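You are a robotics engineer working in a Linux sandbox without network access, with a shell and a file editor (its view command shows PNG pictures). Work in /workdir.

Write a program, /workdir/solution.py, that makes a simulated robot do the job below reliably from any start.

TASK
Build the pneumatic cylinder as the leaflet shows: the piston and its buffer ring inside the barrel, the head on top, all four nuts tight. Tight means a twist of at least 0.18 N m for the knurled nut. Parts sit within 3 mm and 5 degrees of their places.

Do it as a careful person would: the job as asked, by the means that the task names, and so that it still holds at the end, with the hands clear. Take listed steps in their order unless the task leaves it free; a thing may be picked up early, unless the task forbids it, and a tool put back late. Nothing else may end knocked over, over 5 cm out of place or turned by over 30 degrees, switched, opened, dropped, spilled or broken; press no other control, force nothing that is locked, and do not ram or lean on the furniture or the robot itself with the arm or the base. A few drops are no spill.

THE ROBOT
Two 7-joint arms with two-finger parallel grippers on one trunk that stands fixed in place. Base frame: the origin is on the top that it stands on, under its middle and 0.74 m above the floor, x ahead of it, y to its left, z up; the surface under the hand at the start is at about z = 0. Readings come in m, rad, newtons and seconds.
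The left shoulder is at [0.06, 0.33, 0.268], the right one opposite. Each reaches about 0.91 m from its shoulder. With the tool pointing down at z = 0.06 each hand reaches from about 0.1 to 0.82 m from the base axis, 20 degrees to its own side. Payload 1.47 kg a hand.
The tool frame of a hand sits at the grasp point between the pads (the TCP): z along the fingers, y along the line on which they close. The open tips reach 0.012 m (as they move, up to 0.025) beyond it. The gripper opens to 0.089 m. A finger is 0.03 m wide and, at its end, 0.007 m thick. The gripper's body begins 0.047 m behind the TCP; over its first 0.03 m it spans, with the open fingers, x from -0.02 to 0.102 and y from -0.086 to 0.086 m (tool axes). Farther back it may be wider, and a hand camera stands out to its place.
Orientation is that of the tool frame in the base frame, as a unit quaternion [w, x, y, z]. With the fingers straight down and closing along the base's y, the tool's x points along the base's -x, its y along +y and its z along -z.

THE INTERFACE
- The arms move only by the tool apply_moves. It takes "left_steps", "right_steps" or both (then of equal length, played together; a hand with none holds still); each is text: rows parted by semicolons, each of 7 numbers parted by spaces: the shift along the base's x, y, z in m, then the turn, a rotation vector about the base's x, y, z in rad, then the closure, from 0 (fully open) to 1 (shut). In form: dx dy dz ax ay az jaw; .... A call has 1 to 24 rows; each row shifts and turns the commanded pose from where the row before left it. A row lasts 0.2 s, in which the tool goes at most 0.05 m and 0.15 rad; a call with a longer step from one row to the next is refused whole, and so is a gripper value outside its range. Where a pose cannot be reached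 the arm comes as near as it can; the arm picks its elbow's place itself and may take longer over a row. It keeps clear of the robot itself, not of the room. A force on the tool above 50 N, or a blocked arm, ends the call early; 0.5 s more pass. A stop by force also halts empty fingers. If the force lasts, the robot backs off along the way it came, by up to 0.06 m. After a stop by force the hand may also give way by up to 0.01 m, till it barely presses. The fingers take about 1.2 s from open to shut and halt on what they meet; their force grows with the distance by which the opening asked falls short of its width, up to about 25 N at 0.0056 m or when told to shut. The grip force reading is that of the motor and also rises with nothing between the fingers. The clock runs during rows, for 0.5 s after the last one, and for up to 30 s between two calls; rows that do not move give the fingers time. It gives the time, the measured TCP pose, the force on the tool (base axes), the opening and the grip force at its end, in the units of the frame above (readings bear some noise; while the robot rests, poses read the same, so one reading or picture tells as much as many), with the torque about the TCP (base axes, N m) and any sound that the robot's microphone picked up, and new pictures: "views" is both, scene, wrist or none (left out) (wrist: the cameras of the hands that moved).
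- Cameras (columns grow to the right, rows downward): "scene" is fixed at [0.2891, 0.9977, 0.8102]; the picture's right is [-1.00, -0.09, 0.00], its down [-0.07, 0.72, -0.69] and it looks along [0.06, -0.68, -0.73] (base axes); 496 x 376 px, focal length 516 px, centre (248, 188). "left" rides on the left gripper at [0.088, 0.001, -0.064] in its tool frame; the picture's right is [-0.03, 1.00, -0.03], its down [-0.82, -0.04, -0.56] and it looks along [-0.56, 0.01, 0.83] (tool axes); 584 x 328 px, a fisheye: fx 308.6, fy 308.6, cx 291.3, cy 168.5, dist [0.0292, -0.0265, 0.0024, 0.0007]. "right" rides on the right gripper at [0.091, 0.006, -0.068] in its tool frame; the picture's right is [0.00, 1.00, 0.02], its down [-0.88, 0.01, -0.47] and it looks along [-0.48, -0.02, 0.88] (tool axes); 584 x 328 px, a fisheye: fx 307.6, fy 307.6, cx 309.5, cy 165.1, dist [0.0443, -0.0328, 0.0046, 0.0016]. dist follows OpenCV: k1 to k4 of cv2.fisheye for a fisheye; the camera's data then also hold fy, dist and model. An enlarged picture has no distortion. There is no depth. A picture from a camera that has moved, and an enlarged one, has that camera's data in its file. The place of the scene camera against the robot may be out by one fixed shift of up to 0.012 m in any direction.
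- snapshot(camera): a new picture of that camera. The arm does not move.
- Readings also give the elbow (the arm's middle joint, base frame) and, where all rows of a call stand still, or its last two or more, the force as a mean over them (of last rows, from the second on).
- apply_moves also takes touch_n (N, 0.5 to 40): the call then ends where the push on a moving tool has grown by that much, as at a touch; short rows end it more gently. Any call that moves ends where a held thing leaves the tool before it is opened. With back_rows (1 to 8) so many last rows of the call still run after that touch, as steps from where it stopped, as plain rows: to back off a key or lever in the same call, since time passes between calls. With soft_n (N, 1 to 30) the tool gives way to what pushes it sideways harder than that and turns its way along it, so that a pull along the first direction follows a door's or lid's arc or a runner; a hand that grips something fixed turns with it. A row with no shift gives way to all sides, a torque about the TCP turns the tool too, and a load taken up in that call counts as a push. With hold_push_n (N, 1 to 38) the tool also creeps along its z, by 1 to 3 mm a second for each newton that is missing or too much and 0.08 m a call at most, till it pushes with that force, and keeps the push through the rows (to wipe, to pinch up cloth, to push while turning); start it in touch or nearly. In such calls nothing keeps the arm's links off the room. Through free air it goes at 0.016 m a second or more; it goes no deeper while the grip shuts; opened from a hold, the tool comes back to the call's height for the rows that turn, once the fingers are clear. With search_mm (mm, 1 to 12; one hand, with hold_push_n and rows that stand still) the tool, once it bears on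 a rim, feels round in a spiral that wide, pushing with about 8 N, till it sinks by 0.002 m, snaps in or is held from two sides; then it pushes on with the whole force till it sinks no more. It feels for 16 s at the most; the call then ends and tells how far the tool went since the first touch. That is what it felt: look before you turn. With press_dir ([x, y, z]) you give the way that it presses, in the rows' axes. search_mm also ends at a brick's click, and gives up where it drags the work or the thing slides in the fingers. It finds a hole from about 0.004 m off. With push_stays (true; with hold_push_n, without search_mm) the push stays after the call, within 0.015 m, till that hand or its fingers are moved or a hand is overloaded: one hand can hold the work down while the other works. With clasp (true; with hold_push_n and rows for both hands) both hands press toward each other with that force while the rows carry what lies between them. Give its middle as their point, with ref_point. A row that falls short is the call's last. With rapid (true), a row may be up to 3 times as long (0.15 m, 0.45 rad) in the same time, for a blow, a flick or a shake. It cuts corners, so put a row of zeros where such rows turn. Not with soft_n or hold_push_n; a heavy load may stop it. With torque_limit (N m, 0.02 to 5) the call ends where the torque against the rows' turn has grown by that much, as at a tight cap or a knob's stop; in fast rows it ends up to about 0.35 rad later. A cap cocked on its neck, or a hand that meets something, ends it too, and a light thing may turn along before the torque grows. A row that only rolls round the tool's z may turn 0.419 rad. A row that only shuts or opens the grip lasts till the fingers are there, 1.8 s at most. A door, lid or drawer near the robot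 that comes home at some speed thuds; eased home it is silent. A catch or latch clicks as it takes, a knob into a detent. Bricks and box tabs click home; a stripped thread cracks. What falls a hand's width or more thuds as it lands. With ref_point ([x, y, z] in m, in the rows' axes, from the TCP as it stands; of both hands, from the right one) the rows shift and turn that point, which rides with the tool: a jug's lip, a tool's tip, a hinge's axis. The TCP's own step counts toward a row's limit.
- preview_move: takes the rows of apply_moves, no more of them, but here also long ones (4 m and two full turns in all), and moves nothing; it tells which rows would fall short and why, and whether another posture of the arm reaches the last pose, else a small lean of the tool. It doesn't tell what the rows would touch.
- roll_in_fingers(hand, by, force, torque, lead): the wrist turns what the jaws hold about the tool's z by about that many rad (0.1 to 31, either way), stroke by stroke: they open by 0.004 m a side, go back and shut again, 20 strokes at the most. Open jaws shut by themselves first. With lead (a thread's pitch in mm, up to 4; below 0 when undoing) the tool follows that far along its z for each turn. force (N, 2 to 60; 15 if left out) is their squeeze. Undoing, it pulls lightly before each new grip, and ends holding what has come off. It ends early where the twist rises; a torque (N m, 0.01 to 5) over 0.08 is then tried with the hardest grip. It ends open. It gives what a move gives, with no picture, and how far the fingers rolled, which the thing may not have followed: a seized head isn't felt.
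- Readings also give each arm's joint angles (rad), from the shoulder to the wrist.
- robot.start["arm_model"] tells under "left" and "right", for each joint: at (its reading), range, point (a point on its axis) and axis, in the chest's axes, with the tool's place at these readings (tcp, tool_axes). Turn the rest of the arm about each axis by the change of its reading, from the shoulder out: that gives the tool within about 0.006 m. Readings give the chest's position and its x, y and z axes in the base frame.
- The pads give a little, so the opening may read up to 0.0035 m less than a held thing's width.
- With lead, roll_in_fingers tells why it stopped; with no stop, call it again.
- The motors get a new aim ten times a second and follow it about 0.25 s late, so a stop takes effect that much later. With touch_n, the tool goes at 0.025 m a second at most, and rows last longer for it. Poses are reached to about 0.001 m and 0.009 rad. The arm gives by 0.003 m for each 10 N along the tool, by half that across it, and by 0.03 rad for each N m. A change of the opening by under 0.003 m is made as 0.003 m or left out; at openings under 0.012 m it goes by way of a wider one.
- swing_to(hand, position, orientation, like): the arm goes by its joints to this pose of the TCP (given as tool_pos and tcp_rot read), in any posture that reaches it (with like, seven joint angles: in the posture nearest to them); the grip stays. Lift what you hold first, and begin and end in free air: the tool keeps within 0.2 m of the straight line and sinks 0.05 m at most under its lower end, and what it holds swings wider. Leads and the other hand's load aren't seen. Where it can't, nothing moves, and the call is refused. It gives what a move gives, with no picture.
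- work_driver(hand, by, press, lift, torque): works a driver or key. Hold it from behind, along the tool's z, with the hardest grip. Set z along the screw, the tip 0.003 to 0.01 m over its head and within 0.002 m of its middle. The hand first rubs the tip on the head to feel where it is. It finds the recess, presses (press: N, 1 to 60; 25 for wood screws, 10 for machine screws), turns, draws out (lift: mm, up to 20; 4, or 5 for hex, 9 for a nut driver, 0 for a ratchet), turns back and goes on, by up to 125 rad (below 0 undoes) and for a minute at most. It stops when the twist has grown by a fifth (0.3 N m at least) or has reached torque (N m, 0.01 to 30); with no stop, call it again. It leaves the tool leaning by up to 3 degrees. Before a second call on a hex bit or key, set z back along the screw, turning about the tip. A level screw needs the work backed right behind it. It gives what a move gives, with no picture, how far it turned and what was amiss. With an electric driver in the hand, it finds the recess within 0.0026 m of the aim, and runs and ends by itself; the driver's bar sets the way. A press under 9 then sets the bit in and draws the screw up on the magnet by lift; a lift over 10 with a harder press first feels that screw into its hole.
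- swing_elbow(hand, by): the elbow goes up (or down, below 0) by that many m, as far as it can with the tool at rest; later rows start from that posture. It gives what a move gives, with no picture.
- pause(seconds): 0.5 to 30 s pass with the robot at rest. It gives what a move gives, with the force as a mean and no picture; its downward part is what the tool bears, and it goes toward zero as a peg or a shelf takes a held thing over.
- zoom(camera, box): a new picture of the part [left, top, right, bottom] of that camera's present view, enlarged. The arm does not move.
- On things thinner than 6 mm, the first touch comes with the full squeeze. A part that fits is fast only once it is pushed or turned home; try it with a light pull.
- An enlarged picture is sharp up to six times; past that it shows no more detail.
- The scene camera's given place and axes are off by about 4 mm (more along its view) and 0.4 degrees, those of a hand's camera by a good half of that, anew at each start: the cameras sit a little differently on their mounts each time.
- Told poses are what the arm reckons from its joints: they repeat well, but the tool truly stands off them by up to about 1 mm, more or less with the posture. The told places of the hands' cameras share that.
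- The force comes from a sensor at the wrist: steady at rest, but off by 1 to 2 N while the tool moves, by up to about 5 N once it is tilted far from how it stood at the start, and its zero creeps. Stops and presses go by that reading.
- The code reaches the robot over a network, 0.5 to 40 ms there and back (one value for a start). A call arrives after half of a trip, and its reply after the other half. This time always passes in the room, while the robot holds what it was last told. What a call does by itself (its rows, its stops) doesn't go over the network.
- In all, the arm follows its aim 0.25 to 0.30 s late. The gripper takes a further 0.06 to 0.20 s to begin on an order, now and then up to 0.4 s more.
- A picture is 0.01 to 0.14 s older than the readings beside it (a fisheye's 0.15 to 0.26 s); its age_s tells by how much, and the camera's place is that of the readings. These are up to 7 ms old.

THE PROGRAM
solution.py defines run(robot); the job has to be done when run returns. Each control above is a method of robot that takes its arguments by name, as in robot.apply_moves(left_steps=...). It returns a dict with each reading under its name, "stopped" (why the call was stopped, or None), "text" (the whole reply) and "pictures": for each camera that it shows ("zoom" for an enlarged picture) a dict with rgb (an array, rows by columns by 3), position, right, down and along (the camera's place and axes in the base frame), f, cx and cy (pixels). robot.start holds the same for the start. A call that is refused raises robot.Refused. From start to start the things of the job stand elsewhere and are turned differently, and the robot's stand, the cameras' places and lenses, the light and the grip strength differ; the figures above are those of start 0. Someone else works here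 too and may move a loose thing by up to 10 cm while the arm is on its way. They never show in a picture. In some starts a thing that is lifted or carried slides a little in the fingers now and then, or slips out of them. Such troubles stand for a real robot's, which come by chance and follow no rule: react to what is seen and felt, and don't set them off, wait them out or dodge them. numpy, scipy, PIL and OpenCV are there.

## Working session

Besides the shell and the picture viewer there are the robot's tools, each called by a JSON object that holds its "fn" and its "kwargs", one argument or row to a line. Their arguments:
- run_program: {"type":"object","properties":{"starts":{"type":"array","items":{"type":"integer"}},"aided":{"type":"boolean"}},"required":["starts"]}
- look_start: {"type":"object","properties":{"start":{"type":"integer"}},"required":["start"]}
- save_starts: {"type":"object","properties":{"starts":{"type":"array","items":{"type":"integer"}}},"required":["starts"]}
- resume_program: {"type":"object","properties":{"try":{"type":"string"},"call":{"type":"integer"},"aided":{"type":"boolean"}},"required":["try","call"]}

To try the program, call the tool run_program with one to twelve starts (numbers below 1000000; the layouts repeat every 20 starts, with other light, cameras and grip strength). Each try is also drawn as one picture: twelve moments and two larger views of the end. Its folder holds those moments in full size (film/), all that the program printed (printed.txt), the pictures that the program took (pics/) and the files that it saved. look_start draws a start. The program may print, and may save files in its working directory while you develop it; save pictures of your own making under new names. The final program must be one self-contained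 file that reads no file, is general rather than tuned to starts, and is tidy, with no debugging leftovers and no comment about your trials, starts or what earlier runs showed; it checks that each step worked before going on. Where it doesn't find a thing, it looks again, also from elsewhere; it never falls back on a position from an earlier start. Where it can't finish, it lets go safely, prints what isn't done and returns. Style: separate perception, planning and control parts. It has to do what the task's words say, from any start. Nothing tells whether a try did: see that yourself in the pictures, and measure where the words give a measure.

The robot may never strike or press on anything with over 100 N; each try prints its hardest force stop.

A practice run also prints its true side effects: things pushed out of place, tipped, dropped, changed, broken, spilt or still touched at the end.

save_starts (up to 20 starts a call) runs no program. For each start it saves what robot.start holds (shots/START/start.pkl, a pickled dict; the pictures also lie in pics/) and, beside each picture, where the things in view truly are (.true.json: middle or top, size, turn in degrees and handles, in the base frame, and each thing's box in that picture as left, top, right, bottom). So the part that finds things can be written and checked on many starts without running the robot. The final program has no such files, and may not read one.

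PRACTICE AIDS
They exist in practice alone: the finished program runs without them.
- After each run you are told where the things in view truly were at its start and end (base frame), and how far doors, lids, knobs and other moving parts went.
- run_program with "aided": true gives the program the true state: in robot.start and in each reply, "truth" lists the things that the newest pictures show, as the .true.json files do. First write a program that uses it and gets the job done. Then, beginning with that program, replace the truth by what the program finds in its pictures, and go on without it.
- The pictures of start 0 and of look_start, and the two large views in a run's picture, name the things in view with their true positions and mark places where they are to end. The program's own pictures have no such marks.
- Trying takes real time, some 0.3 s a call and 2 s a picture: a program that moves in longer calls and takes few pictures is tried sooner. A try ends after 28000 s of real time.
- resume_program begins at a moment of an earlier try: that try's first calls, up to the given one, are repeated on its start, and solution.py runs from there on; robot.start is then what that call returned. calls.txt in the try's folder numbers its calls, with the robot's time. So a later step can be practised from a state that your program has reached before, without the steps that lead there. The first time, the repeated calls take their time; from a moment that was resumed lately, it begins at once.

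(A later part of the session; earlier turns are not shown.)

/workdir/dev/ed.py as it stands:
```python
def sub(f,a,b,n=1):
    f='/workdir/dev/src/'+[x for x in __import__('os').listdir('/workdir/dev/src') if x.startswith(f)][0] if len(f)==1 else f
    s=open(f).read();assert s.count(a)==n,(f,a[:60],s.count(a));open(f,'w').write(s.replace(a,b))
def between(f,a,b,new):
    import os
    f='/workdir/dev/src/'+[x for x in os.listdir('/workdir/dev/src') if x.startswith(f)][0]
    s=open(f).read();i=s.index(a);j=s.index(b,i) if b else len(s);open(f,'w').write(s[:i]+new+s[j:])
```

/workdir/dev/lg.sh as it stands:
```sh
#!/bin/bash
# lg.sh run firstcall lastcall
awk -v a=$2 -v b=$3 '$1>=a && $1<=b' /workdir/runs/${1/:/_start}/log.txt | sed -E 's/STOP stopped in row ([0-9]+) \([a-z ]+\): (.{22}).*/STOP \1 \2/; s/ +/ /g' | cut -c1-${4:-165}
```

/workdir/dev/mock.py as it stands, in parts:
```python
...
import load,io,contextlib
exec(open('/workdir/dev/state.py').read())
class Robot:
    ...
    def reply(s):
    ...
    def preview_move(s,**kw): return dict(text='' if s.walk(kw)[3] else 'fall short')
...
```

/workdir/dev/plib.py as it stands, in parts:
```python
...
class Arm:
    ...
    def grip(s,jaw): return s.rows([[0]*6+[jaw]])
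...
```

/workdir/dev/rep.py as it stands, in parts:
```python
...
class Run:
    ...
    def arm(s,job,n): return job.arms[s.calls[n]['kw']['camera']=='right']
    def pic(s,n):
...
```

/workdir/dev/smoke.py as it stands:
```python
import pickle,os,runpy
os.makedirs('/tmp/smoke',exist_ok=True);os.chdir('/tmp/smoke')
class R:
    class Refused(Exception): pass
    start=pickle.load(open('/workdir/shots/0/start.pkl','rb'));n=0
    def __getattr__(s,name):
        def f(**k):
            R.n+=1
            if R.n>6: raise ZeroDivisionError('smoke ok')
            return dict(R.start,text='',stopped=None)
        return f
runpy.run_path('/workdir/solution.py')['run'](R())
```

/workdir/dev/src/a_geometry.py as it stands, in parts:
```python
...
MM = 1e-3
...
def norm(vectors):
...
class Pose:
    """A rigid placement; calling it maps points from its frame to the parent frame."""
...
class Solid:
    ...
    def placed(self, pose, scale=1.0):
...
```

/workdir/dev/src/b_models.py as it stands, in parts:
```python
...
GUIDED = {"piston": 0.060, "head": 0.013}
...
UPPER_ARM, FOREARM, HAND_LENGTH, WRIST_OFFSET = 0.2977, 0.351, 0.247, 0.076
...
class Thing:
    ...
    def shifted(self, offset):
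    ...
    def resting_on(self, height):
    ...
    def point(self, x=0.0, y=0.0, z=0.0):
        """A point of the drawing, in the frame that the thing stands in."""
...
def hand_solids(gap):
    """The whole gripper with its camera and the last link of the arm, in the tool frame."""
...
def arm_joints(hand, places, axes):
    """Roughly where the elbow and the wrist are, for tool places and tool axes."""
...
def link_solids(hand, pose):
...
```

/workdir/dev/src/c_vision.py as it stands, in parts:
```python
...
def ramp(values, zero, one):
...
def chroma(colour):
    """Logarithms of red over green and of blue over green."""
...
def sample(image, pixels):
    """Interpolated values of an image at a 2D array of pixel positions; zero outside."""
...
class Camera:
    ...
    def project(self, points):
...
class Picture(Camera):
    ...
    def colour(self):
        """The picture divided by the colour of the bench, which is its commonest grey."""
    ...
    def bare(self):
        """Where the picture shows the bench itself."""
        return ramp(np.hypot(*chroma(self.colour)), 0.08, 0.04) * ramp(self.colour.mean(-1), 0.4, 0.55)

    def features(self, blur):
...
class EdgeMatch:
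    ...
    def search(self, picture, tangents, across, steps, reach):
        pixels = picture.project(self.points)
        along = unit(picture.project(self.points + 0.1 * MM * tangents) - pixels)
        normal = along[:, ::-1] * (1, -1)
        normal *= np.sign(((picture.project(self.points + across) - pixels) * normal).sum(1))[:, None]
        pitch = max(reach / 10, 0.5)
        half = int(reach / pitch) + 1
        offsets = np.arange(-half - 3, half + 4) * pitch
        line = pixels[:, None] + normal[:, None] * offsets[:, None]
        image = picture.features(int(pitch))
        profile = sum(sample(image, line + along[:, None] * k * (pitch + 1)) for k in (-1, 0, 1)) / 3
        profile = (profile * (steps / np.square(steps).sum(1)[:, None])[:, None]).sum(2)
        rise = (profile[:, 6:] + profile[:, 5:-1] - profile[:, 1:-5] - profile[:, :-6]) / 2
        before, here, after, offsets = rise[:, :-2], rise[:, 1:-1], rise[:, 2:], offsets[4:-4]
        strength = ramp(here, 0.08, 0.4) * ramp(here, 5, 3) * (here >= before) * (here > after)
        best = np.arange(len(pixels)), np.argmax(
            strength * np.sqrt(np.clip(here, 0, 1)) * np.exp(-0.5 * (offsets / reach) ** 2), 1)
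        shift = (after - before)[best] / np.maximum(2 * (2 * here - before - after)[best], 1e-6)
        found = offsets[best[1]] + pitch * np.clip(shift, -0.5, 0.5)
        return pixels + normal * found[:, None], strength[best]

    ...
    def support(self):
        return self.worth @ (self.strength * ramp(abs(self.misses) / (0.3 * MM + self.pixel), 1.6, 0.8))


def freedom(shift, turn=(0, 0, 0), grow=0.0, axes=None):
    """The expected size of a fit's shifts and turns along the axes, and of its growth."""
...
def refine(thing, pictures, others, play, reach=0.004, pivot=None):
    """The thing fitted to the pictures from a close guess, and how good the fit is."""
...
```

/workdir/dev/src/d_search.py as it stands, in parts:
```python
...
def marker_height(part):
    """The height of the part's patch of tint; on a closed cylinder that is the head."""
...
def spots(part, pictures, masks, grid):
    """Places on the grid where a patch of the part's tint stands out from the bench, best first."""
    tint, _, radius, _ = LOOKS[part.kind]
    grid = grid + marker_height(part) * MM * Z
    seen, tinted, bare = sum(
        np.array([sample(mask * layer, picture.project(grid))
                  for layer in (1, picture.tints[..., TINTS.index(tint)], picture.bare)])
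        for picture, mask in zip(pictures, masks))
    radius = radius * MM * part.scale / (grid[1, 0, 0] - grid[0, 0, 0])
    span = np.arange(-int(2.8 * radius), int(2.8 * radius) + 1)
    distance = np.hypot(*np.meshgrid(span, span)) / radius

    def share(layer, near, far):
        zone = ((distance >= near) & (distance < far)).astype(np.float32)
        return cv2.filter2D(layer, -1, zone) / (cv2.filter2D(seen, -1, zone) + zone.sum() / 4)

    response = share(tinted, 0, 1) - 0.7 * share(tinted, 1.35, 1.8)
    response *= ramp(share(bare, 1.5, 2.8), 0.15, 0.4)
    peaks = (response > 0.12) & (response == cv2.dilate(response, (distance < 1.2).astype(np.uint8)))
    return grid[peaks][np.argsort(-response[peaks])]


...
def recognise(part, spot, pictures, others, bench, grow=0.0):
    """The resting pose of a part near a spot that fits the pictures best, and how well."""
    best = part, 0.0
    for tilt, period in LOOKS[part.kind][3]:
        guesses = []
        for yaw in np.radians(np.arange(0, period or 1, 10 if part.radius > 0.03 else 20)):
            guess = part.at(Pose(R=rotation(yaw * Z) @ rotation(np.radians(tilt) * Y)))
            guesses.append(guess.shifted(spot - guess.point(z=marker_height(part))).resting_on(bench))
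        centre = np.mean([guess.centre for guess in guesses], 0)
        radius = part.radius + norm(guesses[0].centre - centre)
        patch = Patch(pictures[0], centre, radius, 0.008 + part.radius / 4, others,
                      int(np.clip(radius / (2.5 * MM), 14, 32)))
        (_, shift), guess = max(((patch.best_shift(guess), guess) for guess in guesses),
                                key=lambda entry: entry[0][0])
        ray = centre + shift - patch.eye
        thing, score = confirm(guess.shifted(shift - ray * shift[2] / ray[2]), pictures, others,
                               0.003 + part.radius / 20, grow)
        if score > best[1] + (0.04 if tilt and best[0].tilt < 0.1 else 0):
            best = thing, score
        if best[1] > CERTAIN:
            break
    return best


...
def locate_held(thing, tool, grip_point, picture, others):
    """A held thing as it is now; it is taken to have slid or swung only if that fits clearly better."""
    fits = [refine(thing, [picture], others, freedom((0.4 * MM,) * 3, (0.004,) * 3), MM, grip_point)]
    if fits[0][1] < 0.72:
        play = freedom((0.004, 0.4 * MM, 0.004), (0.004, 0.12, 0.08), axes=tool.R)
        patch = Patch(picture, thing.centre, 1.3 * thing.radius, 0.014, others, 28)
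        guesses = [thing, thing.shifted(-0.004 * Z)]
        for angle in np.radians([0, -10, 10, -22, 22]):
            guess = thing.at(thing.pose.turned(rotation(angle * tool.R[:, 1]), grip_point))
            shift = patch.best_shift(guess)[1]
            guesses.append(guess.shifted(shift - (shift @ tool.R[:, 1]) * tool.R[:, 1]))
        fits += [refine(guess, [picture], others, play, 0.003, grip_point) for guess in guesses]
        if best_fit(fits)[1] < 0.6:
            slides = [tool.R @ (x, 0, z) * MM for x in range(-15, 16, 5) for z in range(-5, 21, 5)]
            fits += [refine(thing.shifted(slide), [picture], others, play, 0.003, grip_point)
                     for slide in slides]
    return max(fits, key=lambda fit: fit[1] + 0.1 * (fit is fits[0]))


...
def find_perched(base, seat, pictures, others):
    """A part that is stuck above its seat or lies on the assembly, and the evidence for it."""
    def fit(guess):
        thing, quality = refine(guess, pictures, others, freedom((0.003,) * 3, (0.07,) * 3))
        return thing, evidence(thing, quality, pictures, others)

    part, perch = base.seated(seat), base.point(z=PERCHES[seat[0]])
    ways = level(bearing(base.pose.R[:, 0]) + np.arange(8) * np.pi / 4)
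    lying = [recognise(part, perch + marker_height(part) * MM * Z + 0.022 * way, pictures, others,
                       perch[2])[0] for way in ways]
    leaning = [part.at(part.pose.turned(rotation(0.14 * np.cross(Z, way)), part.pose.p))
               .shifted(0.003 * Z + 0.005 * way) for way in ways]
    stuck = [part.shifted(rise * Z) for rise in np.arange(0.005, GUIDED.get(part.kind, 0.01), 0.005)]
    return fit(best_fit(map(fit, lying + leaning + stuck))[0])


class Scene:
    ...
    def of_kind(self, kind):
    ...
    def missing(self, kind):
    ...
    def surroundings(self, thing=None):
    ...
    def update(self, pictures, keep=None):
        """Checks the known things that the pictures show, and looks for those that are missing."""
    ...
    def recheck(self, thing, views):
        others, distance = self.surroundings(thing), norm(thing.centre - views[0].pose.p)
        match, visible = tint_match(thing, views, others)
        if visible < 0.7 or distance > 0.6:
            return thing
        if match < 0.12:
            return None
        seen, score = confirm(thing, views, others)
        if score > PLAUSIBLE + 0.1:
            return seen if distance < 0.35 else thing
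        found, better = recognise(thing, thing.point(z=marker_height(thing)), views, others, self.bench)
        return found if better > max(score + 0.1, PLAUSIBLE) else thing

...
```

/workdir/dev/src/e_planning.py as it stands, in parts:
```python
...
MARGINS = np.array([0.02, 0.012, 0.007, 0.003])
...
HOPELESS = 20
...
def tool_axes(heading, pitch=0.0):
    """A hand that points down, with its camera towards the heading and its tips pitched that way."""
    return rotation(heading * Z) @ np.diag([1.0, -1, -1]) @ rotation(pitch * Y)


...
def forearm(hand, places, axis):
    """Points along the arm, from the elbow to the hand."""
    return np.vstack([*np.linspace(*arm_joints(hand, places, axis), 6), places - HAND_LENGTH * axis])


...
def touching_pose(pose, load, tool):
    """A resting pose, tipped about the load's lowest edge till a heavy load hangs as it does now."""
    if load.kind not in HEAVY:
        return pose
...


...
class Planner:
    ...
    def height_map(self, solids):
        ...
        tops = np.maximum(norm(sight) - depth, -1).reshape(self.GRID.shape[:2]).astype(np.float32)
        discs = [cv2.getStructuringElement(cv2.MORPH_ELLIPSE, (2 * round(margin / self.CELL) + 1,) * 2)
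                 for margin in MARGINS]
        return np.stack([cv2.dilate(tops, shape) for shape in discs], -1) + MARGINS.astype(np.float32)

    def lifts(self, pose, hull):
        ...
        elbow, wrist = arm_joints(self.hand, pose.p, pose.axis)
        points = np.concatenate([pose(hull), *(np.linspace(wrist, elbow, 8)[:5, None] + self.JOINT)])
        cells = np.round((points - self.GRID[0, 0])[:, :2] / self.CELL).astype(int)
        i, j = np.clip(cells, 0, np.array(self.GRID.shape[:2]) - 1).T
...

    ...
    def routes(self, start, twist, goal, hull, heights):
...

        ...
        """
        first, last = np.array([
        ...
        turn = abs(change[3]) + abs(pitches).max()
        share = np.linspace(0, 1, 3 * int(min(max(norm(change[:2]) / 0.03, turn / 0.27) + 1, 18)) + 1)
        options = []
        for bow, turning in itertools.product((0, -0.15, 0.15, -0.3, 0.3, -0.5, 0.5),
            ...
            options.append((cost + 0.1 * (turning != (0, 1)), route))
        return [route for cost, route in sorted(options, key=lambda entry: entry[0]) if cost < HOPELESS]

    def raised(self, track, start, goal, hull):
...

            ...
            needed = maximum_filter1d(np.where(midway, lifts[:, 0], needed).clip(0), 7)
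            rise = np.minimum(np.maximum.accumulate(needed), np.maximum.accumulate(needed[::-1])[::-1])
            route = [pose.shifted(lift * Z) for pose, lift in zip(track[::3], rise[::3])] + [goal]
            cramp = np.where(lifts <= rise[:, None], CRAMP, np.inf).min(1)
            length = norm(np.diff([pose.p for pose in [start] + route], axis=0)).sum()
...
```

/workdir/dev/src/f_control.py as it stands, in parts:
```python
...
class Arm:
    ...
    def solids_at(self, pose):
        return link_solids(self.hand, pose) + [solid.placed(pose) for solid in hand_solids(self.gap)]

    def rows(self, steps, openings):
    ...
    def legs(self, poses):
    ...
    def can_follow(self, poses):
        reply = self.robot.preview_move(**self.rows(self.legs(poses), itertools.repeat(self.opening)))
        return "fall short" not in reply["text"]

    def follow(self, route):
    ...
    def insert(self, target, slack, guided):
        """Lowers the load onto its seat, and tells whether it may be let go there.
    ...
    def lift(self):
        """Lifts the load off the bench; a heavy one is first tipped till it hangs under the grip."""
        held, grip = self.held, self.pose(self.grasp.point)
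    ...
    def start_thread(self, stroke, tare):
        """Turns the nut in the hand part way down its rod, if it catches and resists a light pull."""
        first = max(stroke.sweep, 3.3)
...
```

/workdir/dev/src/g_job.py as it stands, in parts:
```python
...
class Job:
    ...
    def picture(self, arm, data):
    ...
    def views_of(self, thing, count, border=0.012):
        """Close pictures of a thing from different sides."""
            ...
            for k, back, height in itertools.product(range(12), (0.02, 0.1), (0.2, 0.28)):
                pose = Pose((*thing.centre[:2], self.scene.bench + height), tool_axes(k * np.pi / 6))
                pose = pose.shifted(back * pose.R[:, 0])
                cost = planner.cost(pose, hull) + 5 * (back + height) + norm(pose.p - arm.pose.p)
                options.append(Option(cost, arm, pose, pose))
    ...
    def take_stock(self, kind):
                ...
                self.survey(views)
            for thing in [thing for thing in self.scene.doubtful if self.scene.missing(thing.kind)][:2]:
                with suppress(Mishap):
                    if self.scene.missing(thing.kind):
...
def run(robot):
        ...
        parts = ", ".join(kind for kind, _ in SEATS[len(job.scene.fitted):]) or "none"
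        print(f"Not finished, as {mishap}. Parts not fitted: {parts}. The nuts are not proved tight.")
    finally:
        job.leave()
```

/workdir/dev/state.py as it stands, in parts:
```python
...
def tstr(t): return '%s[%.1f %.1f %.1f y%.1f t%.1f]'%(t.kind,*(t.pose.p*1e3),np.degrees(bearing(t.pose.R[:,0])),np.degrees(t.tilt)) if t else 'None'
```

```bash
cd /workdir/dev; export OMP_NUM_THREADS=1; cat > /tmp/e.py <<'E'
import sys;sys.path.insert(0,'/workdir/dev')
from ed import *
sub('c','''        return ramp(np.hypot(*chroma(self.colour)), 0.08, 0.04) * ramp(self.colour.mean(-1), 0.4, 0.55)
''','''        grey = ramp(np.hypot(*chroma(self.colour)), 0.08, 0.04)
        return grey * ramp(self.colour.mean(-1), 0.4, 0.55)
''')
sub('c','''        normal *= np.sign(((picture.project(self.points + across) - pixels) * normal).sum(1))[:, None]
''','''        outward = picture.project(self.points + across) - pixels
        normal *= np.sign((outward * normal).sum(1))[:, None]
''')
sub('c','''        profile = sum(sample(image, line + along[:, None] * k * (pitch + 1)) for k in (-1, 0, 1)) / 3
''','''        profile = sum(sample(image, line + along[:, None] * k * (pitch + 1))
                      for k in (-1, 0, 1)) / 3
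''')
sub('c','''        return self.worth @ (self.strength * ramp(abs(self.misses) / (0.3 * MM + self.pixel), 1.6, 0.8))
''','''        close = ramp(abs(self.misses) / (0.3 * MM + self.pixel), 1.6, 0.8)
        return self.worth @ (self.strength * close)
''')
sub('d','''    peaks = (response > 0.12) & (response == cv2.dilate(response, (distance < 1.2).astype(np.uint8)))
''','''    highest = cv2.dilate(response, (distance < 1.2).astype(np.uint8))
    peaks = (response > 0.12) & (response == highest)
''')
sub('d','''            guesses.append(guess.shifted(spot - guess.point(z=marker_height(part))).resting_on(bench))
''','''            guess = guess.shifted(spot - guess.point(z=marker_height(part)))
            guesses.append(guess.resting_on(bench))
''')
sub('d','''    """A held thing as it is now; it is taken to have slid or swung only if that fits clearly better."""
    fits = [refine(thing, [picture], others, freedom((0.4 * MM,) * 3, (0.004,) * 3), MM, grip_point)]
''','''    """A held thing as it is now; a slide or a swing is believed only if it fits clearly better."""
    firm = freedom((0.4 * MM,) * 3, (0.004,) * 3)
    fits = [refine(thing, [picture], others, firm, MM, grip_point)]
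''')
sub('d','''    stuck = [part.shifted(rise * Z) for rise in np.arange(0.005, GUIDED.get(part.kind, 0.01), 0.005)]
''','''    stuck = [part.shifted(rise * Z)
             for rise in np.arange(0.005, GUIDED.get(part.kind, 0.01), 0.005)]
''')
sub('d','''        found, better = recognise(thing, thing.point(z=marker_height(thing)), views, others, self.bench)
''','''        spot = thing.point(z=marker_height(thing))
        found, better = recognise(thing, spot, views, others, self.bench)
''')
sub('e','''    """A hand that points down, with its camera towards the heading and its tips pitched that way."""''',
'''    """A hand that points down, its camera towards the heading and its tips pitched that way."""''')
sub('e','''    return np.vstack([*np.linspace(*arm_joints(hand, places, axis), 6), places - HAND_LENGTH * axis])
''','''    elbow, wrist = arm_joints(hand, places, axis)
    return np.vstack([*np.linspace(elbow, wrist, 6), places - HAND_LENGTH * axis])
''')
sub('e','''    """A resting pose, tipped about the load's lowest edge till a heavy load hangs as it does now."""''',
'''    """A resting pose, tipped about a heavy load's lowest edge till it hangs as it does now."""''')
sub('e','''        discs = [cv2.getStructuringElement(cv2.MORPH_ELLIPSE, (2 * round(margin / self.CELL) + 1,) * 2)
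                 for margin in MARGINS]
        return np.stack([cv2.dilate(tops, shape) for shape in discs], -1) + MARGINS.astype(np.float32)
''','''        widths = [2 * round(margin / self.CELL) + 1 for margin in MARGINS]
        grown = [cv2.dilate(tops, cv2.getStructuringElement(cv2.MORPH_ELLIPSE, (width, width)))
                 for width in widths]
        return np.stack(grown, -1) + MARGINS.astype(np.float32)
''')
sub('e','''        points = np.concatenate([pose(hull), *(np.linspace(wrist, elbow, 8)[:5, None] + self.JOINT)])
''','''        joints = np.linspace(wrist, elbow, 8)[:5, None] + self.JOINT
        points = np.concatenate([pose(hull), *joints])
''')
sub('e','''        share = np.linspace(0, 1, 3 * int(min(max(norm(change[:2]) / 0.03, turn / 0.27) + 1, 18)) + 1)
''','''        legs = int(min(max(norm(change[:2]) / 0.03, turn / 0.27) + 1, 18))
        share = np.linspace(0, 1, 3 * legs + 1)
''')
sub('e','''        return [route for cost, route in sorted(options, key=lambda entry: entry[0]) if cost < HOPELESS]
''','''        options.sort(key=lambda entry: entry[0])
        return [route for cost, route in options if cost < HOPELESS]
''')
sub('e','''            rise = np.minimum(np.maximum.accumulate(needed), np.maximum.accumulate(needed[::-1])[::-1])
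''','''            rise = np.minimum(np.maximum.accumulate(needed),
                              np.maximum.accumulate(needed[::-1])[::-1])
''')
sub('f','''        return link_solids(self.hand, pose) + [solid.placed(pose) for solid in hand_solids(self.gap)]
''','''        hand = [solid.placed(pose) for solid in hand_solids(self.gap)]
        return link_solids(self.hand, pose) + hand
''')
sub('f','''        reply = self.robot.preview_move(**self.rows(self.legs(poses), itertools.repeat(self.opening)))
        return "fall short" not in reply["text"]
''','''        rows = self.rows(self.legs(poses), itertools.repeat(self.opening))
        return "fall short" not in self.robot.preview_move(**rows)["text"]
''')
sub('f','''        """Lifts the load off the bench; a heavy one is first tipped till it hangs under the grip."""''',
'''        """Lifts the load; a heavy one is first tipped on the bench till it hangs under the grip."""''')
sub('f','''        """Turns the nut in the hand part way down its rod, if it catches and resists a light pull."""''',
'''        """Turns the held nut part way down its rod, if it catches and resists a light pull."""''')
sub('g','''                pose = Pose((*thing.centre[:2], self.scene.bench + height), tool_axes(k * np.pi / 6))
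                pose = pose.shifted(back * pose.R[:, 0])
''','''                axes = tool_axes(k * np.pi / 6)
                pose = Pose((*thing.centre[:2], self.scene.bench + height) + back * axes[:, 0], axes)
''')
sub('g','''            for thing in [thing for thing in self.scene.doubtful if self.scene.missing(thing.kind)][:2]:
''','''            doubtful = [thing for thing in self.scene.doubtful if self.scene.missing(thing.kind)]
            for thing in doubtful[:2]:
''')
sub('g','''        print(f"Not finished, as {mishap}. Parts not fitted: {parts}. The nuts are not proved tight.")
''','''        print(f"Not finished, as {mishap}.")
        print(f"Parts not fitted: {parts}. The nuts are not proved tight.")
''')
sub('g','''                pose = Pose((*thing.centre[:2], self.scene.bench + height) + back * axes[:, 0], axes)
''','''                above = np.append(thing.centre[:2], self.scene.bench + height)
                pose = Pose(above + back * axes[:, 0], axes)
''')
E
python /tmp/e.py; awk 'length>100 {print FILENAME":"FNR": "length}' src/*.py; python build.py final; python smoke.py | tail -2; head -c 900 mock.py; echo; timeout 500 python mock.py 0 1 0 | tail -8
```

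```text
2118 lines
unused: {'run'}
Trying again: the left arm was held up on its way.
Trying again: the left arm was held up on its way.
"""planning-only stand-in for the robot: mock.py first last dropchance [verbose]"""
from plan import *
import load,io,contextlib
exec(open('/workdir/dev/state.py').read())
class Robot:
    class Refused(Exception): pass
    def __init__(s):
        s.start=pickle.load(open('/workdir/shots/0/start.pkl','rb'));s.P={h:parking_pose(h) for h in SIDES};s.tw={h:twist_of(h,s.P[h]) for h in SIDES};s.g={h:.089 for h in SIDES};s.w={h:0 for h in SIDES};s.rows=0;s.start.update(s.reply())
    def reply(s):
        r=dict(stopped=None,text='')
        for h in SIDES: r.update({h+'_tool_pos':s.P[h].p,h+'_tcp_rot':np.roll(Rotation.from_matrix(s.P[h].R).as_quat(),1),h+'_finger_gap':max(s.g[h],s.w[h]),h+'_joint angles':[0]*6+[s.tw[h]*SIDES[h]]})
        return r
    def walk(s,kw):
        h='left' if 'left_steps' in kw else 'right';P,tw,ok=s.P[h],s.tw[h],True
        for row in kw[h+'_steps'].split(';'):

0 ok 44s put:base0 base0.0 [ 0.26 -0.12]Traceback (most recent call last):
  File "/workdir/solution.py", line 2111, in run
    job.build()
    ~~~~~~~~~^^
  File "/workdir/solution.py", line 2086, in build
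    self.persist(self.gauge)
    ~~~~~~~~~~~~^^^^^^^^^^^^
  File "/workdir/solution.py", line 2076, in persist
    if step(*arguments):
       ~~~~^^^^^^^^^^^^
  File "/workdir/solution.py", line 1793, in gauge
    self.take_stock("base")
    ~~~~~~~~~~~~~~~^^^^^^^^
  File "/workdir/solution.py", line 1774, in take_stock
    self.survey(views)
    ~~~~~~~~~~~^^^^^^^
  File "/workdir/solution.py", line 1762, in survey
    self.travel(arm, Pose(place, tool_axes(0, pitch)))
    ~~~~~~~~~~~^^^^^^^^^^^^^^^^^^^^^^^^^^^^^^^^^^^^^^^
  File "/workdir/solution.py", line 1677, in travel
    if arm.can_follow(route + [then or goal]):
       ~~~~~~~~~~~~~~^^^^^^^^^^^^^^^^^^^^^^^^
  File "/workdir/solution.py", line 1456, in can_follow
    return "fall short" not in self.robot.preview_move(**rows)["text"]
                               ~~~~~~~~~~~~~~~~~~~~~~~^^^^^^^^
  File "/workdir/dev/smoke.py", line 9, in f
    if R.n>6: raise ZeroDivisionError('smoke ok')
              ^^^^^^^^^^^^^^^^^^^^^^^^^^^^^^^^^^^
ZeroDivisionError: smoke ok

During handling of the above exception, another exception occurred:

Traceback (most recent call last):
  File "/workdir/dev/smoke.py", line 12, in <module>
    runpy.run_path('/workdir/solution.py')['run'](R())
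    ~~~~~~~~~~~~~~~~~~~~~~~~~~~~~~~~~~~~~~~~~~~~~^^^^^
  File "/workdir/solution.py", line 2118, in run
    job.leave()
    ~~~~~~~~~^^
  File "/workdir/solution.py", line 2105, in leave
    self.park(arm)
    ~~~~~~~~~^^^^^
  File "/workdir/solution.py", line 1685, in park
    arrived = norm(step_between(arm.pose, goal)) < 0.03 or self.travel(arm, goal)
                                                           ~~~~~~~~~~~^^^^^^^^^^^
  File "/workdir/solution.py", line 1677, in travel
    if arm.can_follow(route + [then or goal]):
       ~~~~~~~~~~~~~~^^^^^^^^^^^^^^^^^^^^^^^^
  File "/workdir/solution.py", line 1456, in can_follow
    return "fall short" not in self.robot.preview_move(**rows)["text"]
                               ~~~~~~~~~~~~~~~~~~~~~~~^^^^^^^^
  File "/workdir/dev/smoke.py", line 9, in f
    if R.n>6: raise ZeroDivisionError('smoke ok')
              ^^^^^^^^^^^^^^^^^^^^^^^^^^^^^^^^^^^
ZeroDivisionError: smoke ok
```

```bash
cd /workdir/dev; export OMP_NUM_THREADS=1; cat > /tmp/t.py <<'E'
import sys;sys.path.insert(0,'/workdir/dev')
from rep import *
r=Run('035:25');job=r.job(104);S=job.scene;S.in_hand=None
S.update([r.pic(103),r.pic(104)]);print([tstr(t) for t in S.of_kind('barrel')+S.of_kind('ring')])
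r=Run('036:201');job=r.job(161);arm=job.carrier
t,q=locate_held(arm.held,arm.pose,arm.pose(arm.grasp.point),r.pic(161),job.scene.surroundings());print(tstr(t),q)
job=r.job(169)
def ap(options,aim):
    o=min(options,key=lambda o:o.cost);print(o.cost,o.pose.p);return o
job.approach=ap;job.close_up=lambda *a:0;job.views_of(job.scene.base,3)
E
python /tmp/t.py; ./lg.sh 036:201 170 182 100 | grep -B1 approach
```

```text
['barrel[485.8 24.5 17.5 y-56.1 t90.0]', 'ring[304.3 -12.7 -8.5 y0.2 t0.0]']
nut[152.2 98.5 152.6 y150.0 t11.8] 0.8303924633896471
1.285468317734871 [0.193 0.077 0.198]
1.2993350130955128 [0.213 0.097 0.198]
1.362495917779751 [0.173 0.097 0.198]
171 269 mv l 22 d -24.4 137.8 121.7 -> 193.4 75.9 197.1 h-1.569 p-0.001 j7 -0.56 F 0.2 -0.4 -0.5 T 0
171 269 approach a place from which to see the base: left cost 1.29 pitch 0.00
174 273 mv l 16 d 19.9 20.8 0.9 -> 214.4 96.8 198.9 h0.002 p-0.000 j7 0.73 F 0.3 0.2 -0.2 T 0.03 g 3
174 273 approach a place from which to see the base: left cost 1.30 pitch 0.00
--
178 280 mv l 4 d -3.4 -0.0 -0.1 -> 172.7 97.0 198.3 h3.142 p-0.002 j7 -1.89 F 0.6 0.3 -0.2 T 0.03 g 
178 280 approach a place from which to see the base: left cost 1.36 pitch 0.00
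--
182 289 mv l 21 d 48.6 -156.2 -120.4 -> 221.8 -59.9 78.5 h-1.323 p0.006 j7 -0.13 F 0.1 -0.3 -0.4 T 0
182 289 approach the nut: left cost 0.25 pitch 0.00
```

{"fn": "run_program", "kwargs": {
  "starts": [309,310,313,315,316,317,318,319,320,321,322,323]
}}

```text
start 309: the program ran to its end; ended at 1441 s after 827 calls; force stops 0; side effects: none; picture: runs/037_start309/film.png
truly, at the start (base frame, m): cylinder base middle [0.214, 0.039, 0.05], turned 84.0 degrees; cylinder barrel middle [0.275, -0.426, 0.028], turned -6.0 degrees; piston middle [0.188, -0.056, 0.046], turned -153.0 degrees; buffer ring middle [0.318, 0.036, -0.001], turned -157.0 degrees; cylinder head middle [0.271, 0.284, 0.008], turned 40.0 degrees; knurled nut middle [0.322, -0.147, 0.004], turned 167.0 degrees; knurled nut middle [0.228, -0.222, 0.004], turned 141.0 degrees; knurled nut middle [0.262, -0.173, 0.004], turned 4.0 degrees; knurled nut middle [0.289, -0.106, 0.004], turned -2.0 degrees; cylinder leaflet middle [0.513, 0.023, 0.115], turned -87.0 degrees
truly, at the end (base frame, m): cylinder base middle [0.209, 0.076, 0.05], turned 47.0 degrees; cylinder barrel middle [0.202, 0.082, 0.051], turned 72.0 degrees; piston middle [0.202, 0.082, 0.075], turned -166.0 degrees; buffer ring middle [0.203, 0.083, 0.045], turned -173.0 degrees; cylinder head middle [0.202, 0.082, 0.098], turned 48.0 degrees; knurled nut middle [0.242, 0.083, 0.113], turned -17.0 degrees; knurled nut middle [0.203, 0.042, 0.113], turned 171.0 degrees; knurled nut middle [0.162, 0.081, 0.113], turned 36.0 degrees; knurled nut middle [0.201, 0.122, 0.113], turned 113.0 degrees
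Trying again: the nut slipped out of the fingers.
Trying again: the nut is not where it was.
Trying again: no hand can reach the nut.
Trying again: no hand can reach the nut.
The cylinder is built and all four nuts are tight.

start 310: the program ran to its end; ended at 938 s after 505 calls; force stops 0; side effects: none; picture: runs/037_start310/film.png
truly, at the start (base frame, m): cylinder base middle [0.363, 0.129, 0.055], turned -56.0 degrees; cylinder barrel middle [0.493, 0.201, 0.032], turned 34.0 degrees; piston middle [0.434, 0.38, 0.051], turned 91.0 degrees; buffer ring middle [0.351, 0.33, 0.002], turned -146.0 degrees; cylinder head middle [0.585, 0.358, 0.011], turned 117.0 degrees; knurled nut middle [0.217, -0.008, 0.008], turned 178.0 degrees; knurled nut middle [0.136, 0.243, 0.008], turned -78.0 degrees; knurled nut middle [0.26, 0.126, 0.008], turned 55.0 degrees; knurled nut middle [0.221, 0.19, 0.008], turned -176.0 degrees; cylinder leaflet middle [0.548, -0.005, 0.134], turned -139.0 degrees
truly, at the end (base frame, m): cylinder base middle [0.37, 0.141, 0.055], turned -93.0 degrees; cylinder barrel middle [0.381, 0.141, 0.056], turned 47.0 degrees; piston middle [0.381, 0.14, 0.081], turned 76.0 degrees; buffer ring middle [0.381, 0.14, 0.05], turned -141.0 degrees; cylinder head middle [0.381, 0.141, 0.105], turned 87.0 degrees; knurled nut middle [0.353, 0.171, 0.12], turned -10.0 degrees; knurled nut middle [0.411, 0.168, 0.12], turned 59.0 degrees; knurled nut middle [0.35, 0.113, 0.12], turned -128.0 degrees; knurled nut middle [0.408, 0.11, 0.12], turned -112.0 degrees
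The cylinder is built and all four nuts are tight.

start 313: the program ran to its end; ended at 1545 s after 863 calls; force stops 0; side effects: none; picture: runs/037_start313/film.png
truly, at the start (base frame, m): cylinder base middle [0.357, -0.109, 0.055], turned 114.0 degrees; cylinder barrel middle [0.136, 0.117, 0.033], turned 56.0 degrees; piston middle [0.482, -0.274, 0.052], turned -145.0 degrees; buffer ring middle [0.368, -0.004, 0.004], turned 134.0 degrees; cylinder head middle [0.187, 0.004, 0.013], turned 70.0 degrees; knurled nut middle [0.291, -0.317, 0.01], turned 130.0 degrees; knurled nut middle [0.39, -0.197, 0.01], turned 129.0 degrees; knurled nut middle [0.57, -0.306, 0.01], turned -23.0 degrees; knurled nut middle [0.367, -0.328, 0.01], turned -175.0 degrees; cylinder leaflet middle [0.58, 0.004, 0.12], turned -47.0 degrees
truly, at the end (base frame, m): cylinder base middle [0.289, -0.137, 0.055], turned 113.0 degrees; cylinder barrel middle [0.28, -0.14, 0.057], turned 64.0 degrees; piston middle [0.28, -0.14, 0.081], turned -148.0 degrees; buffer ring middle [0.28, -0.139, 0.05], turned 171.0 degrees; cylinder head middle [0.28, -0.14, 0.105], turned 113.0 degrees; knurled nut middle [0.295, -0.103, 0.12], turned -47.0 degrees; knurled nut middle [0.317, -0.156, 0.12], turned -64.0 degrees; knurled nut middle [0.264, -0.178, 0.12], turned 171.0 degrees; knurled nut middle [0.242, -0.125, 0.12], turned 11.0 degrees
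Trying again: the barrel is not where it was.
Trying again: the piston is not where it was.
Trying again: the piston is not where it was.
Trying again: the piston is not where it was.
Trying again: the piston slipped out of the fingers.
Trying again: the nut slipped out of the fingers.
The cylinder is built and all four nuts are tight.

start 315: the program ran to its end; ended at 1136 s after 588 calls; force stops 0; side effects: none; picture: runs/037_start315/film.png
truly, at the start (base frame, m): cylinder base middle [0.371, 0.474, 0.052], turned 22.0 degrees; cylinder barrel middle [0.318, 0.091, 0.03], turned 158.0 degrees; piston middle [0.12, -0.136, 0.048], turned -21.0 degrees; buffer ring middle [0.493, 0.322, -0.001], turned 125.0 degrees; cylinder head middle [0.393, 0.26, 0.009], turned -121.0 degrees; knurled nut middle [0.195, 0.07, 0.005], turned -142.0 degrees; knurled nut middle [0.381, 0.117, 0.005], turned -66.0 degrees; knurled nut middle [0.308, 0.231, 0.005], turned 132.0 degrees; knurled nut middle [0.206, 0.145, 0.005], turned 163.0 degrees; cylinder leaflet middle [0.529, -0.038, 0.134], turned -136.0 degrees
truly, at the end (base frame, m): cylinder base middle [0.232, -0.051, 0.052], turned 55.0 degrees; cylinder barrel middle [0.223, -0.045, 0.053], turned 134.0 degrees; piston middle [0.224, -0.046, 0.078], turned -36.0 degrees; buffer ring middle [0.224, -0.046, 0.047], turned 101.0 degrees; cylinder head middle [0.223, -0.045, 0.102], turned -125.0 degrees; knurled nut middle [0.231, -0.086, 0.117], turned 121.0 degrees; knurled nut middle [0.264, -0.039, 0.117], turned -143.0 degrees; knurled nut middle [0.217, -0.005, 0.117], turned 114.0 degrees; knurled nut middle [0.183, -0.053, 0.117], turned 170.0 degrees
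Trying again: the barrel is not where it was.
Trying again: the nut slipped out of the fingers.
The cylinder is built and all four nuts are tight.

start 316: the program ran to its end; ended at 1217 s after 625 calls; force stops 0; side effects: none; picture: runs/037_start316/film.png
truly, at the start (base frame, m): cylinder base middle [0.186, 0.143, 0.046], turned 156.0 degrees; cylinder barrel middle [0.34, 0.302, 0.027], turned 73.0 degrees; piston middle [0.323, 0.141, 0.043], turned 112.0 degrees; buffer ring middle [0.414, 0.147, 0.001], turned 38.0 degrees; cylinder head middle [0.329, 0.012, 0.009], turned -155.0 degrees; knurled nut middle [0.19, 0.058, 0.006], turned 155.0 degrees; knurled nut middle [0.446, -0.185, 0.006], turned -130.0 degrees; knurled nut middle [0.425, -0.116, 0.006], turned 43.0 degrees; knurled nut middle [0.223, -0.103, 0.006], turned 14.0 degrees; cylinder leaflet middle [0.582, 0.08, 0.133], turned -96.0 degrees
truly, at the end (base frame, m): cylinder base middle [0.335, -0.183, 0.046], turned 100.0 degrees; cylinder barrel middle [0.326, -0.184, 0.047], turned 85.0 degrees; piston middle [0.326, -0.184, 0.069], turned 153.0 degrees; buffer ring middle [0.326, -0.184, 0.042], turned 84.0 degrees; cylinder head middle [0.326, -0.183, 0.09], turned -170.0 degrees; knurled nut middle [0.306, -0.213, 0.102], turned -44.0 degrees; knurled nut middle [0.355, -0.204, 0.102], turned 45.0 degrees; knurled nut middle [0.346, -0.155, 0.102], turned 150.0 degrees; knurled nut middle [0.297, -0.164, 0.102], turned -146.0 degrees
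The cylinder is built and all four nuts are tight.

start 317: the program ran to its end; ended at 1207 s after 662 calls; force stops 0; side effects: none; picture: runs/037_start317/film.png
truly, at the start (base frame, m): cylinder base middle [0.16, 0.15, 0.055], turned -92.0 degrees; cylinder barrel middle [0.206, 0.002, 0.033], turned 127.0 degrees; piston middle [0.255, -0.254, 0.051], turned 163.0 degrees; buffer ring middle [0.427, 0.282, 0.003], turned 44.0 degrees; cylinder head middle [0.264, 0.378, 0.012], turned -91.0 degrees; knurled nut middle [0.328, 0.05, 0.009], turned 95.0 degrees; knurled nut middle [0.18, -0.284, 0.009], turned 98.0 degrees; knurled nut middle [0.203, -0.371, 0.009], turned -167.0 degrees; knurled nut middle [0.131, -0.102, 0.009], turned -31.0 degrees; cylinder leaflet middle [0.494, -0.003, 0.118], turned -93.0 degrees
truly, at the end (base frame, m): cylinder base middle [0.265, -0.123, 0.055], turned -77.0 degrees; cylinder barrel middle [0.274, -0.12, 0.057], turned 108.0 degrees; piston middle [0.274, -0.121, 0.081], turned -171.0 degrees; buffer ring middle [0.274, -0.122, 0.05], turned 73.0 degrees; cylinder head middle [0.274, -0.121, 0.106], turned -79.0 degrees; knurled nut middle [0.252, -0.155, 0.121], turned 101.0 degrees; knurled nut middle [0.297, -0.086, 0.121], turned 9.0 degrees; knurled nut middle [0.309, -0.143, 0.121], turned -162.0 degrees; knurled nut middle [0.24, -0.099, 0.121], turned -5.0 degrees
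Trying again: the nut slipped out of the fingers.
Trying again: the nut is not where it was.
Trying again: the nut slipped out of the fingers.
The cylinder is built and all four nuts are tight.

start 318: the program ran to its end; ended at 1260 s after 674 calls; force stops 0; side effects: none; picture: runs/037_start318/film.png
truly, at the start (base frame, m): cylinder base middle [0.298, 0.281, 0.057], turned -130.0 degrees; cylinder barrel middle [0.392, 0.474, 0.036], turned 159.0 degrees; piston middle [0.184, 0.239, 0.053], turned -4.0 degrees; buffer ring middle [0.251, 0.415, 0.007], turned 83.0 degrees; cylinder head middle [0.474, 0.311, 0.016], turned -32.0 degrees; knurled nut middle [0.373, 0.169, 0.013], turned -100.0 degrees; knurled nut middle [0.046, 0.215, 0.013], turned -82.0 degrees; knurled nut middle [0.287, 0.123, 0.013], turned 138.0 degrees; knurled nut middle [0.25, 0.197, 0.013], turned -117.0 degrees; cylinder leaflet middle [0.53, 0.105, 0.141], turned -128.0 degrees
truly, at the end (base frame, m): cylinder base middle [0.178, 0.042, 0.057], turned -131.0 degrees; cylinder barrel middle [0.185, 0.036, 0.058], turned 177.0 degrees; piston middle [0.184, 0.036, 0.082], turned 28.0 degrees; buffer ring middle [0.185, 0.036, 0.052], turned 96.0 degrees; cylinder head middle [0.184, 0.036, 0.105], turned -41.0 degrees; knurled nut middle [0.188, -0.003, 0.119], turned 100.0 degrees; knurled nut middle [0.224, 0.039, 0.119], turned -143.0 degrees; knurled nut middle [0.182, 0.075, 0.119], turned -15.0 degrees; knurled nut middle [0.146, 0.033, 0.119], turned 61.0 degrees
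The cylinder is built and all four nuts are tight.

start 319: the program ran to its end; ended at 1087 s after 570 calls; force stops 0; side effects: none; picture: runs/037_start319/film.png
truly, at the start (base frame, m): cylinder base middle [0.297, 0.315, 0.055], turned 86.0 degrees; cylinder barrel middle [0.388, 0.168, 0.033], turned -119.0 degrees; piston middle [0.188, 0.094, 0.051], turned -123.0 degrees; buffer ring middle [0.534, 0.245, 0.003], turned 23.0 degrees; cylinder head middle [0.605, 0.384, 0.012], turned 62.0 degrees; knurled nut middle [0.437, 0.269, 0.009], turned -9.0 degrees; knurled nut middle [0.273, -0.061, 0.009], turned 76.0 degrees; knurled nut middle [0.527, 0.186, 0.009], turned 176.0 degrees; knurled nut middle [0.342, 0.102, 0.009], turned -59.0 degrees; cylinder leaflet middle [0.571, -0.01, 0.138], turned -143.0 degrees
truly, at the end (base frame, m): cylinder base middle [0.33, 0.286, 0.055], turned 83.0 degrees; cylinder barrel middle [0.321, 0.286, 0.056], turned -103.0 degrees; piston middle [0.321, 0.286, 0.08], turned -69.0 degrees; buffer ring middle [0.321, 0.286, 0.05], turned 32.0 degrees; cylinder head middle [0.321, 0.286, 0.104], turned 83.0 degrees; knurled nut middle [0.352, 0.312, 0.119], turned 144.0 degrees; knurled nut middle [0.346, 0.255, 0.119], turned 161.0 degrees; knurled nut middle [0.289, 0.262, 0.119], turned -146.0 degrees; knurled nut middle [0.296, 0.318, 0.119], turned -4.0 degrees
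Trying again: the base is not where it was.
The cylinder is built and all four nuts are tight.

start 320: the program ran to its end; ended at 1460 s after 728 calls; force stops 0; side effects: none; picture: runs/037_start320/film.png
truly, at the start (base frame, m): cylinder base middle [0.409, 0.527, 0.052], turned 110.0 degrees; cylinder barrel middle [0.58, 0.563, 0.033], turned -157.0 degrees; piston middle [0.32, 0.137, 0.049], turned -151.0 degrees; buffer ring middle [0.331, 0.249, 0.006], turned 23.0 degrees; cylinder head middle [0.498, 0.405, 0.015], turned -58.0 degrees; knurled nut middle [0.32, 0.334, 0.012], turned -43.0 degrees; knurled nut middle [0.262, 0.362, 0.012], turned 73.0 degrees; knurled nut middle [0.167, 0.083, 0.012], turned -68.0 degrees; knurled nut middle [0.125, -0.062, 0.012], turned -69.0 degrees; cylinder leaflet middle [0.562, 0.077, 0.137], turned -136.0 degrees
truly, at the end (base frame, m): cylinder base middle [0.249, -0.121, 0.053], turned -82.0 degrees; cylinder barrel middle [0.257, -0.119, 0.054], turned 178.0 degrees; piston middle [0.257, -0.119, 0.076], turned 154.0 degrees; buffer ring middle [0.256, -0.119, 0.048], turned 52.0 degrees; cylinder head middle [0.257, -0.119, 0.097], turned -82.0 degrees; knurled nut middle [0.279, -0.091, 0.11], turned 13.0 degrees; knurled nut middle [0.236, -0.149, 0.11], turned 173.0 degrees; knurled nut middle [0.286, -0.141, 0.11], turned 2.0 degrees; knurled nut middle [0.228, -0.098, 0.11], turned 38.0 degrees
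The cylinder is built and all four nuts are tight.

start 321: the program ran to its end; ended at 1137 s after 571 calls; force stops 0; side effects: none; picture: runs/037_start321/film.png
truly, at the start (base frame, m): cylinder base middle [0.185, 0.092, 0.055], turned -54.0 degrees; cylinder barrel middle [0.478, 0.419, 0.034], turned -155.0 degrees; piston middle [0.265, -0.166, 0.051], turned 65.0 degrees; buffer ring middle [0.545, 0.225, 0.005], turned -96.0 degrees; cylinder head middle [0.361, 0.32, 0.014], turned 161.0 degrees; knurled nut middle [0.332, -0.095, 0.011], turned -128.0 degrees; knurled nut middle [0.287, 0.188, 0.011], turned -39.0 degrees; knurled nut middle [0.422, 0.272, 0.011], turned -21.0 degrees; knurled nut middle [0.305, -0.019, 0.011], turned -163.0 degrees; cylinder leaflet middle [0.569, 0.01, 0.129], turned -139.0 degrees
truly, at the end (base frame, m): cylinder base middle [0.185, 0.1, 0.055], turned -62.0 degrees; cylinder barrel middle [0.194, 0.103, 0.056], turned 127.0 degrees; piston middle [0.194, 0.104, 0.08], turned 61.0 degrees; buffer ring middle [0.194, 0.103, 0.051], turned -143.0 degrees; cylinder head middle [0.195, 0.104, 0.103], turned 118.0 degrees; knurled nut middle [0.205, 0.141, 0.117], turned -114.0 degrees; knurled nut middle [0.156, 0.115, 0.117], turned -68.0 degrees; knurled nut middle [0.231, 0.093, 0.117], turned -53.0 degrees; knurled nut middle [0.182, 0.067, 0.117], turned 107.0 degrees
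Trying again: the barrel did not go down onto its seat.
Trying again: the nut did not catch the thread.
The cylinder is built and all four nuts are tight.

start 322: the program ran to its end; ended at 1320 s after 683 calls; force stops 0; side effects: none; picture: runs/037_start322/film.png
truly, at the start (base frame, m): cylinder base middle [0.227, 0.292, 0.048], turned 145.0 degrees; cylinder barrel middle [0.417, 0.339, 0.027], turned 25.0 degrees; piston middle [0.226, -0.089, 0.044], turned 52.0 degrees; buffer ring middle [0.5, 0.342, -0.001], turned -134.0 degrees; cylinder head middle [0.564, 0.294, 0.008], turned 70.0 degrees; knurled nut middle [0.205, 0.05, 0.005], turned 157.0 degrees; knurled nut middle [0.307, 0.191, 0.005], turned -154.0 degrees; knurled nut middle [0.145, 0.176, 0.005], turned 149.0 degrees; knurled nut middle [0.298, 0.009, 0.005], turned -99.0 degrees; cylinder leaflet middle [0.613, 0.014, 0.13], turned -140.0 degrees
truly, at the end (base frame, m): cylinder base middle [0.419, 0.149, 0.048], turned -130.0 degrees; cylinder barrel middle [0.426, 0.142, 0.049], turned -16.0 degrees; piston middle [0.426, 0.142, 0.072], turned 86.0 degrees; buffer ring middle [0.426, 0.143, 0.043], turned -149.0 degrees; cylinder head middle [0.426, 0.142, 0.094], turned 51.0 degrees; knurled nut middle [0.422, 0.181, 0.108], turned -61.0 degrees; knurled nut middle [0.429, 0.105, 0.108], turned -109.0 degrees; knurled nut middle [0.388, 0.139, 0.108], turned -94.0 degrees; knurled nut middle [0.464, 0.146, 0.108], turned 31.0 degrees
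Trying again: the head slipped out of the fingers.
Trying again: the nut slipped out of the fingers.
The cylinder is built and all four nuts are tight.

start 323: the program ran to its end; ended at 1144 s after 595 calls; force stops 0; side effects: none; picture: runs/037_start323/film.png
truly, at the start (base frame, m): cylinder base middle [0.344, 0.413, 0.054], turned 174.0 degrees; cylinder barrel middle [0.512, 0.22, 0.033], turned 54.0 degrees; piston middle [0.395, 0.225, 0.05], turned -29.0 degrees; buffer ring middle [0.46, 0.343, 0.004], turned 40.0 degrees; cylinder head middle [0.642, 0.307, 0.013], turned 58.0 degrees; knurled nut middle [0.145, 0.154, 0.01], turned -41.0 degrees; knurled nut middle [0.308, 0.277, 0.01], turned 117.0 degrees; knurled nut middle [0.356, 0.064, 0.01], turned -66.0 degrees; knurled nut middle [0.312, 0.113, 0.01], turned -18.0 degrees; cylinder leaflet middle [0.555, -0.006, 0.124], turned -141.0 degrees
truly, at the end (base frame, m): cylinder base middle [0.231, -0.007, 0.054], turned 45.0 degrees; cylinder barrel middle [0.224, -0.001, 0.055], turned 26.0 degrees; piston middle [0.223, -0.001, 0.078], turned -57.0 degrees; buffer ring middle [0.224, -0.001, 0.049], turned -3.0 degrees; cylinder head middle [0.224, 0.0, 0.101], turned 46.0 degrees; knurled nut middle [0.263, 0.0, 0.115], turned -124.0 degrees; knurled nut middle [0.224, -0.039, 0.115], turned -6.0 degrees; knurled nut middle [0.185, -0.001, 0.115], turned 149.0 degrees; knurled nut middle [0.224, 0.038, 0.115], turned -165.0 degrees
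The cylinder is built and all four nuts are tight.
```

```bash
cd /workdir/runs; cp /workdir/solution.py /workdir/dev/final_037.py; ls 037_start309 037_start309/film; tail -25 037_start310/calls.txt | cut -c1-260; cat 037_start309/printed.txt
```

```text
037_start309:
calls.txt
film
film.png
pics
printed.txt
solution.py

037_start309/film:
00_0s.png
01_45s.png
02_99s.png
03_150s.png
04_217s.png
05_347s.png
06_488s.png
07_742s.png
08_870s.png
09_1020s.png
10_1256s.png
11_1441s.png
481 896.8 s apply_moves
482 898.0 s apply_moves
483 898.5 s preview_move
484 900.5 s apply_moves
485 900.5 s zoom
486 901.4 s apply_moves
487 903.6 s apply_moves
488 905.2 s apply_moves
489 906.7 s apply_moves
490 907.8 s apply_moves
491 908.9 s preview_move
492 914.3 s apply_moves
493 918.0 s apply_moves
494 919.2 s apply_moves
495 920.1 s apply_moves
496 922.1 s apply_moves
497 923.6 s apply_moves
498 924.5 s preview_move
499 928.0 s apply_moves
500 928.0 s zoom
501 928.5 s preview_move
502 932.3 s apply_moves
503 932.3 s zoom
504 934.1 s preview_move
505 938.3 s apply_moves
Trying again: the nut slipped out of the fingers.
Trying again: the nut is not where it was.
Trying again: no hand can reach the nut.
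Trying again: no hand can reach the nut.
The cylinder is built and all four nuts are tight.
```

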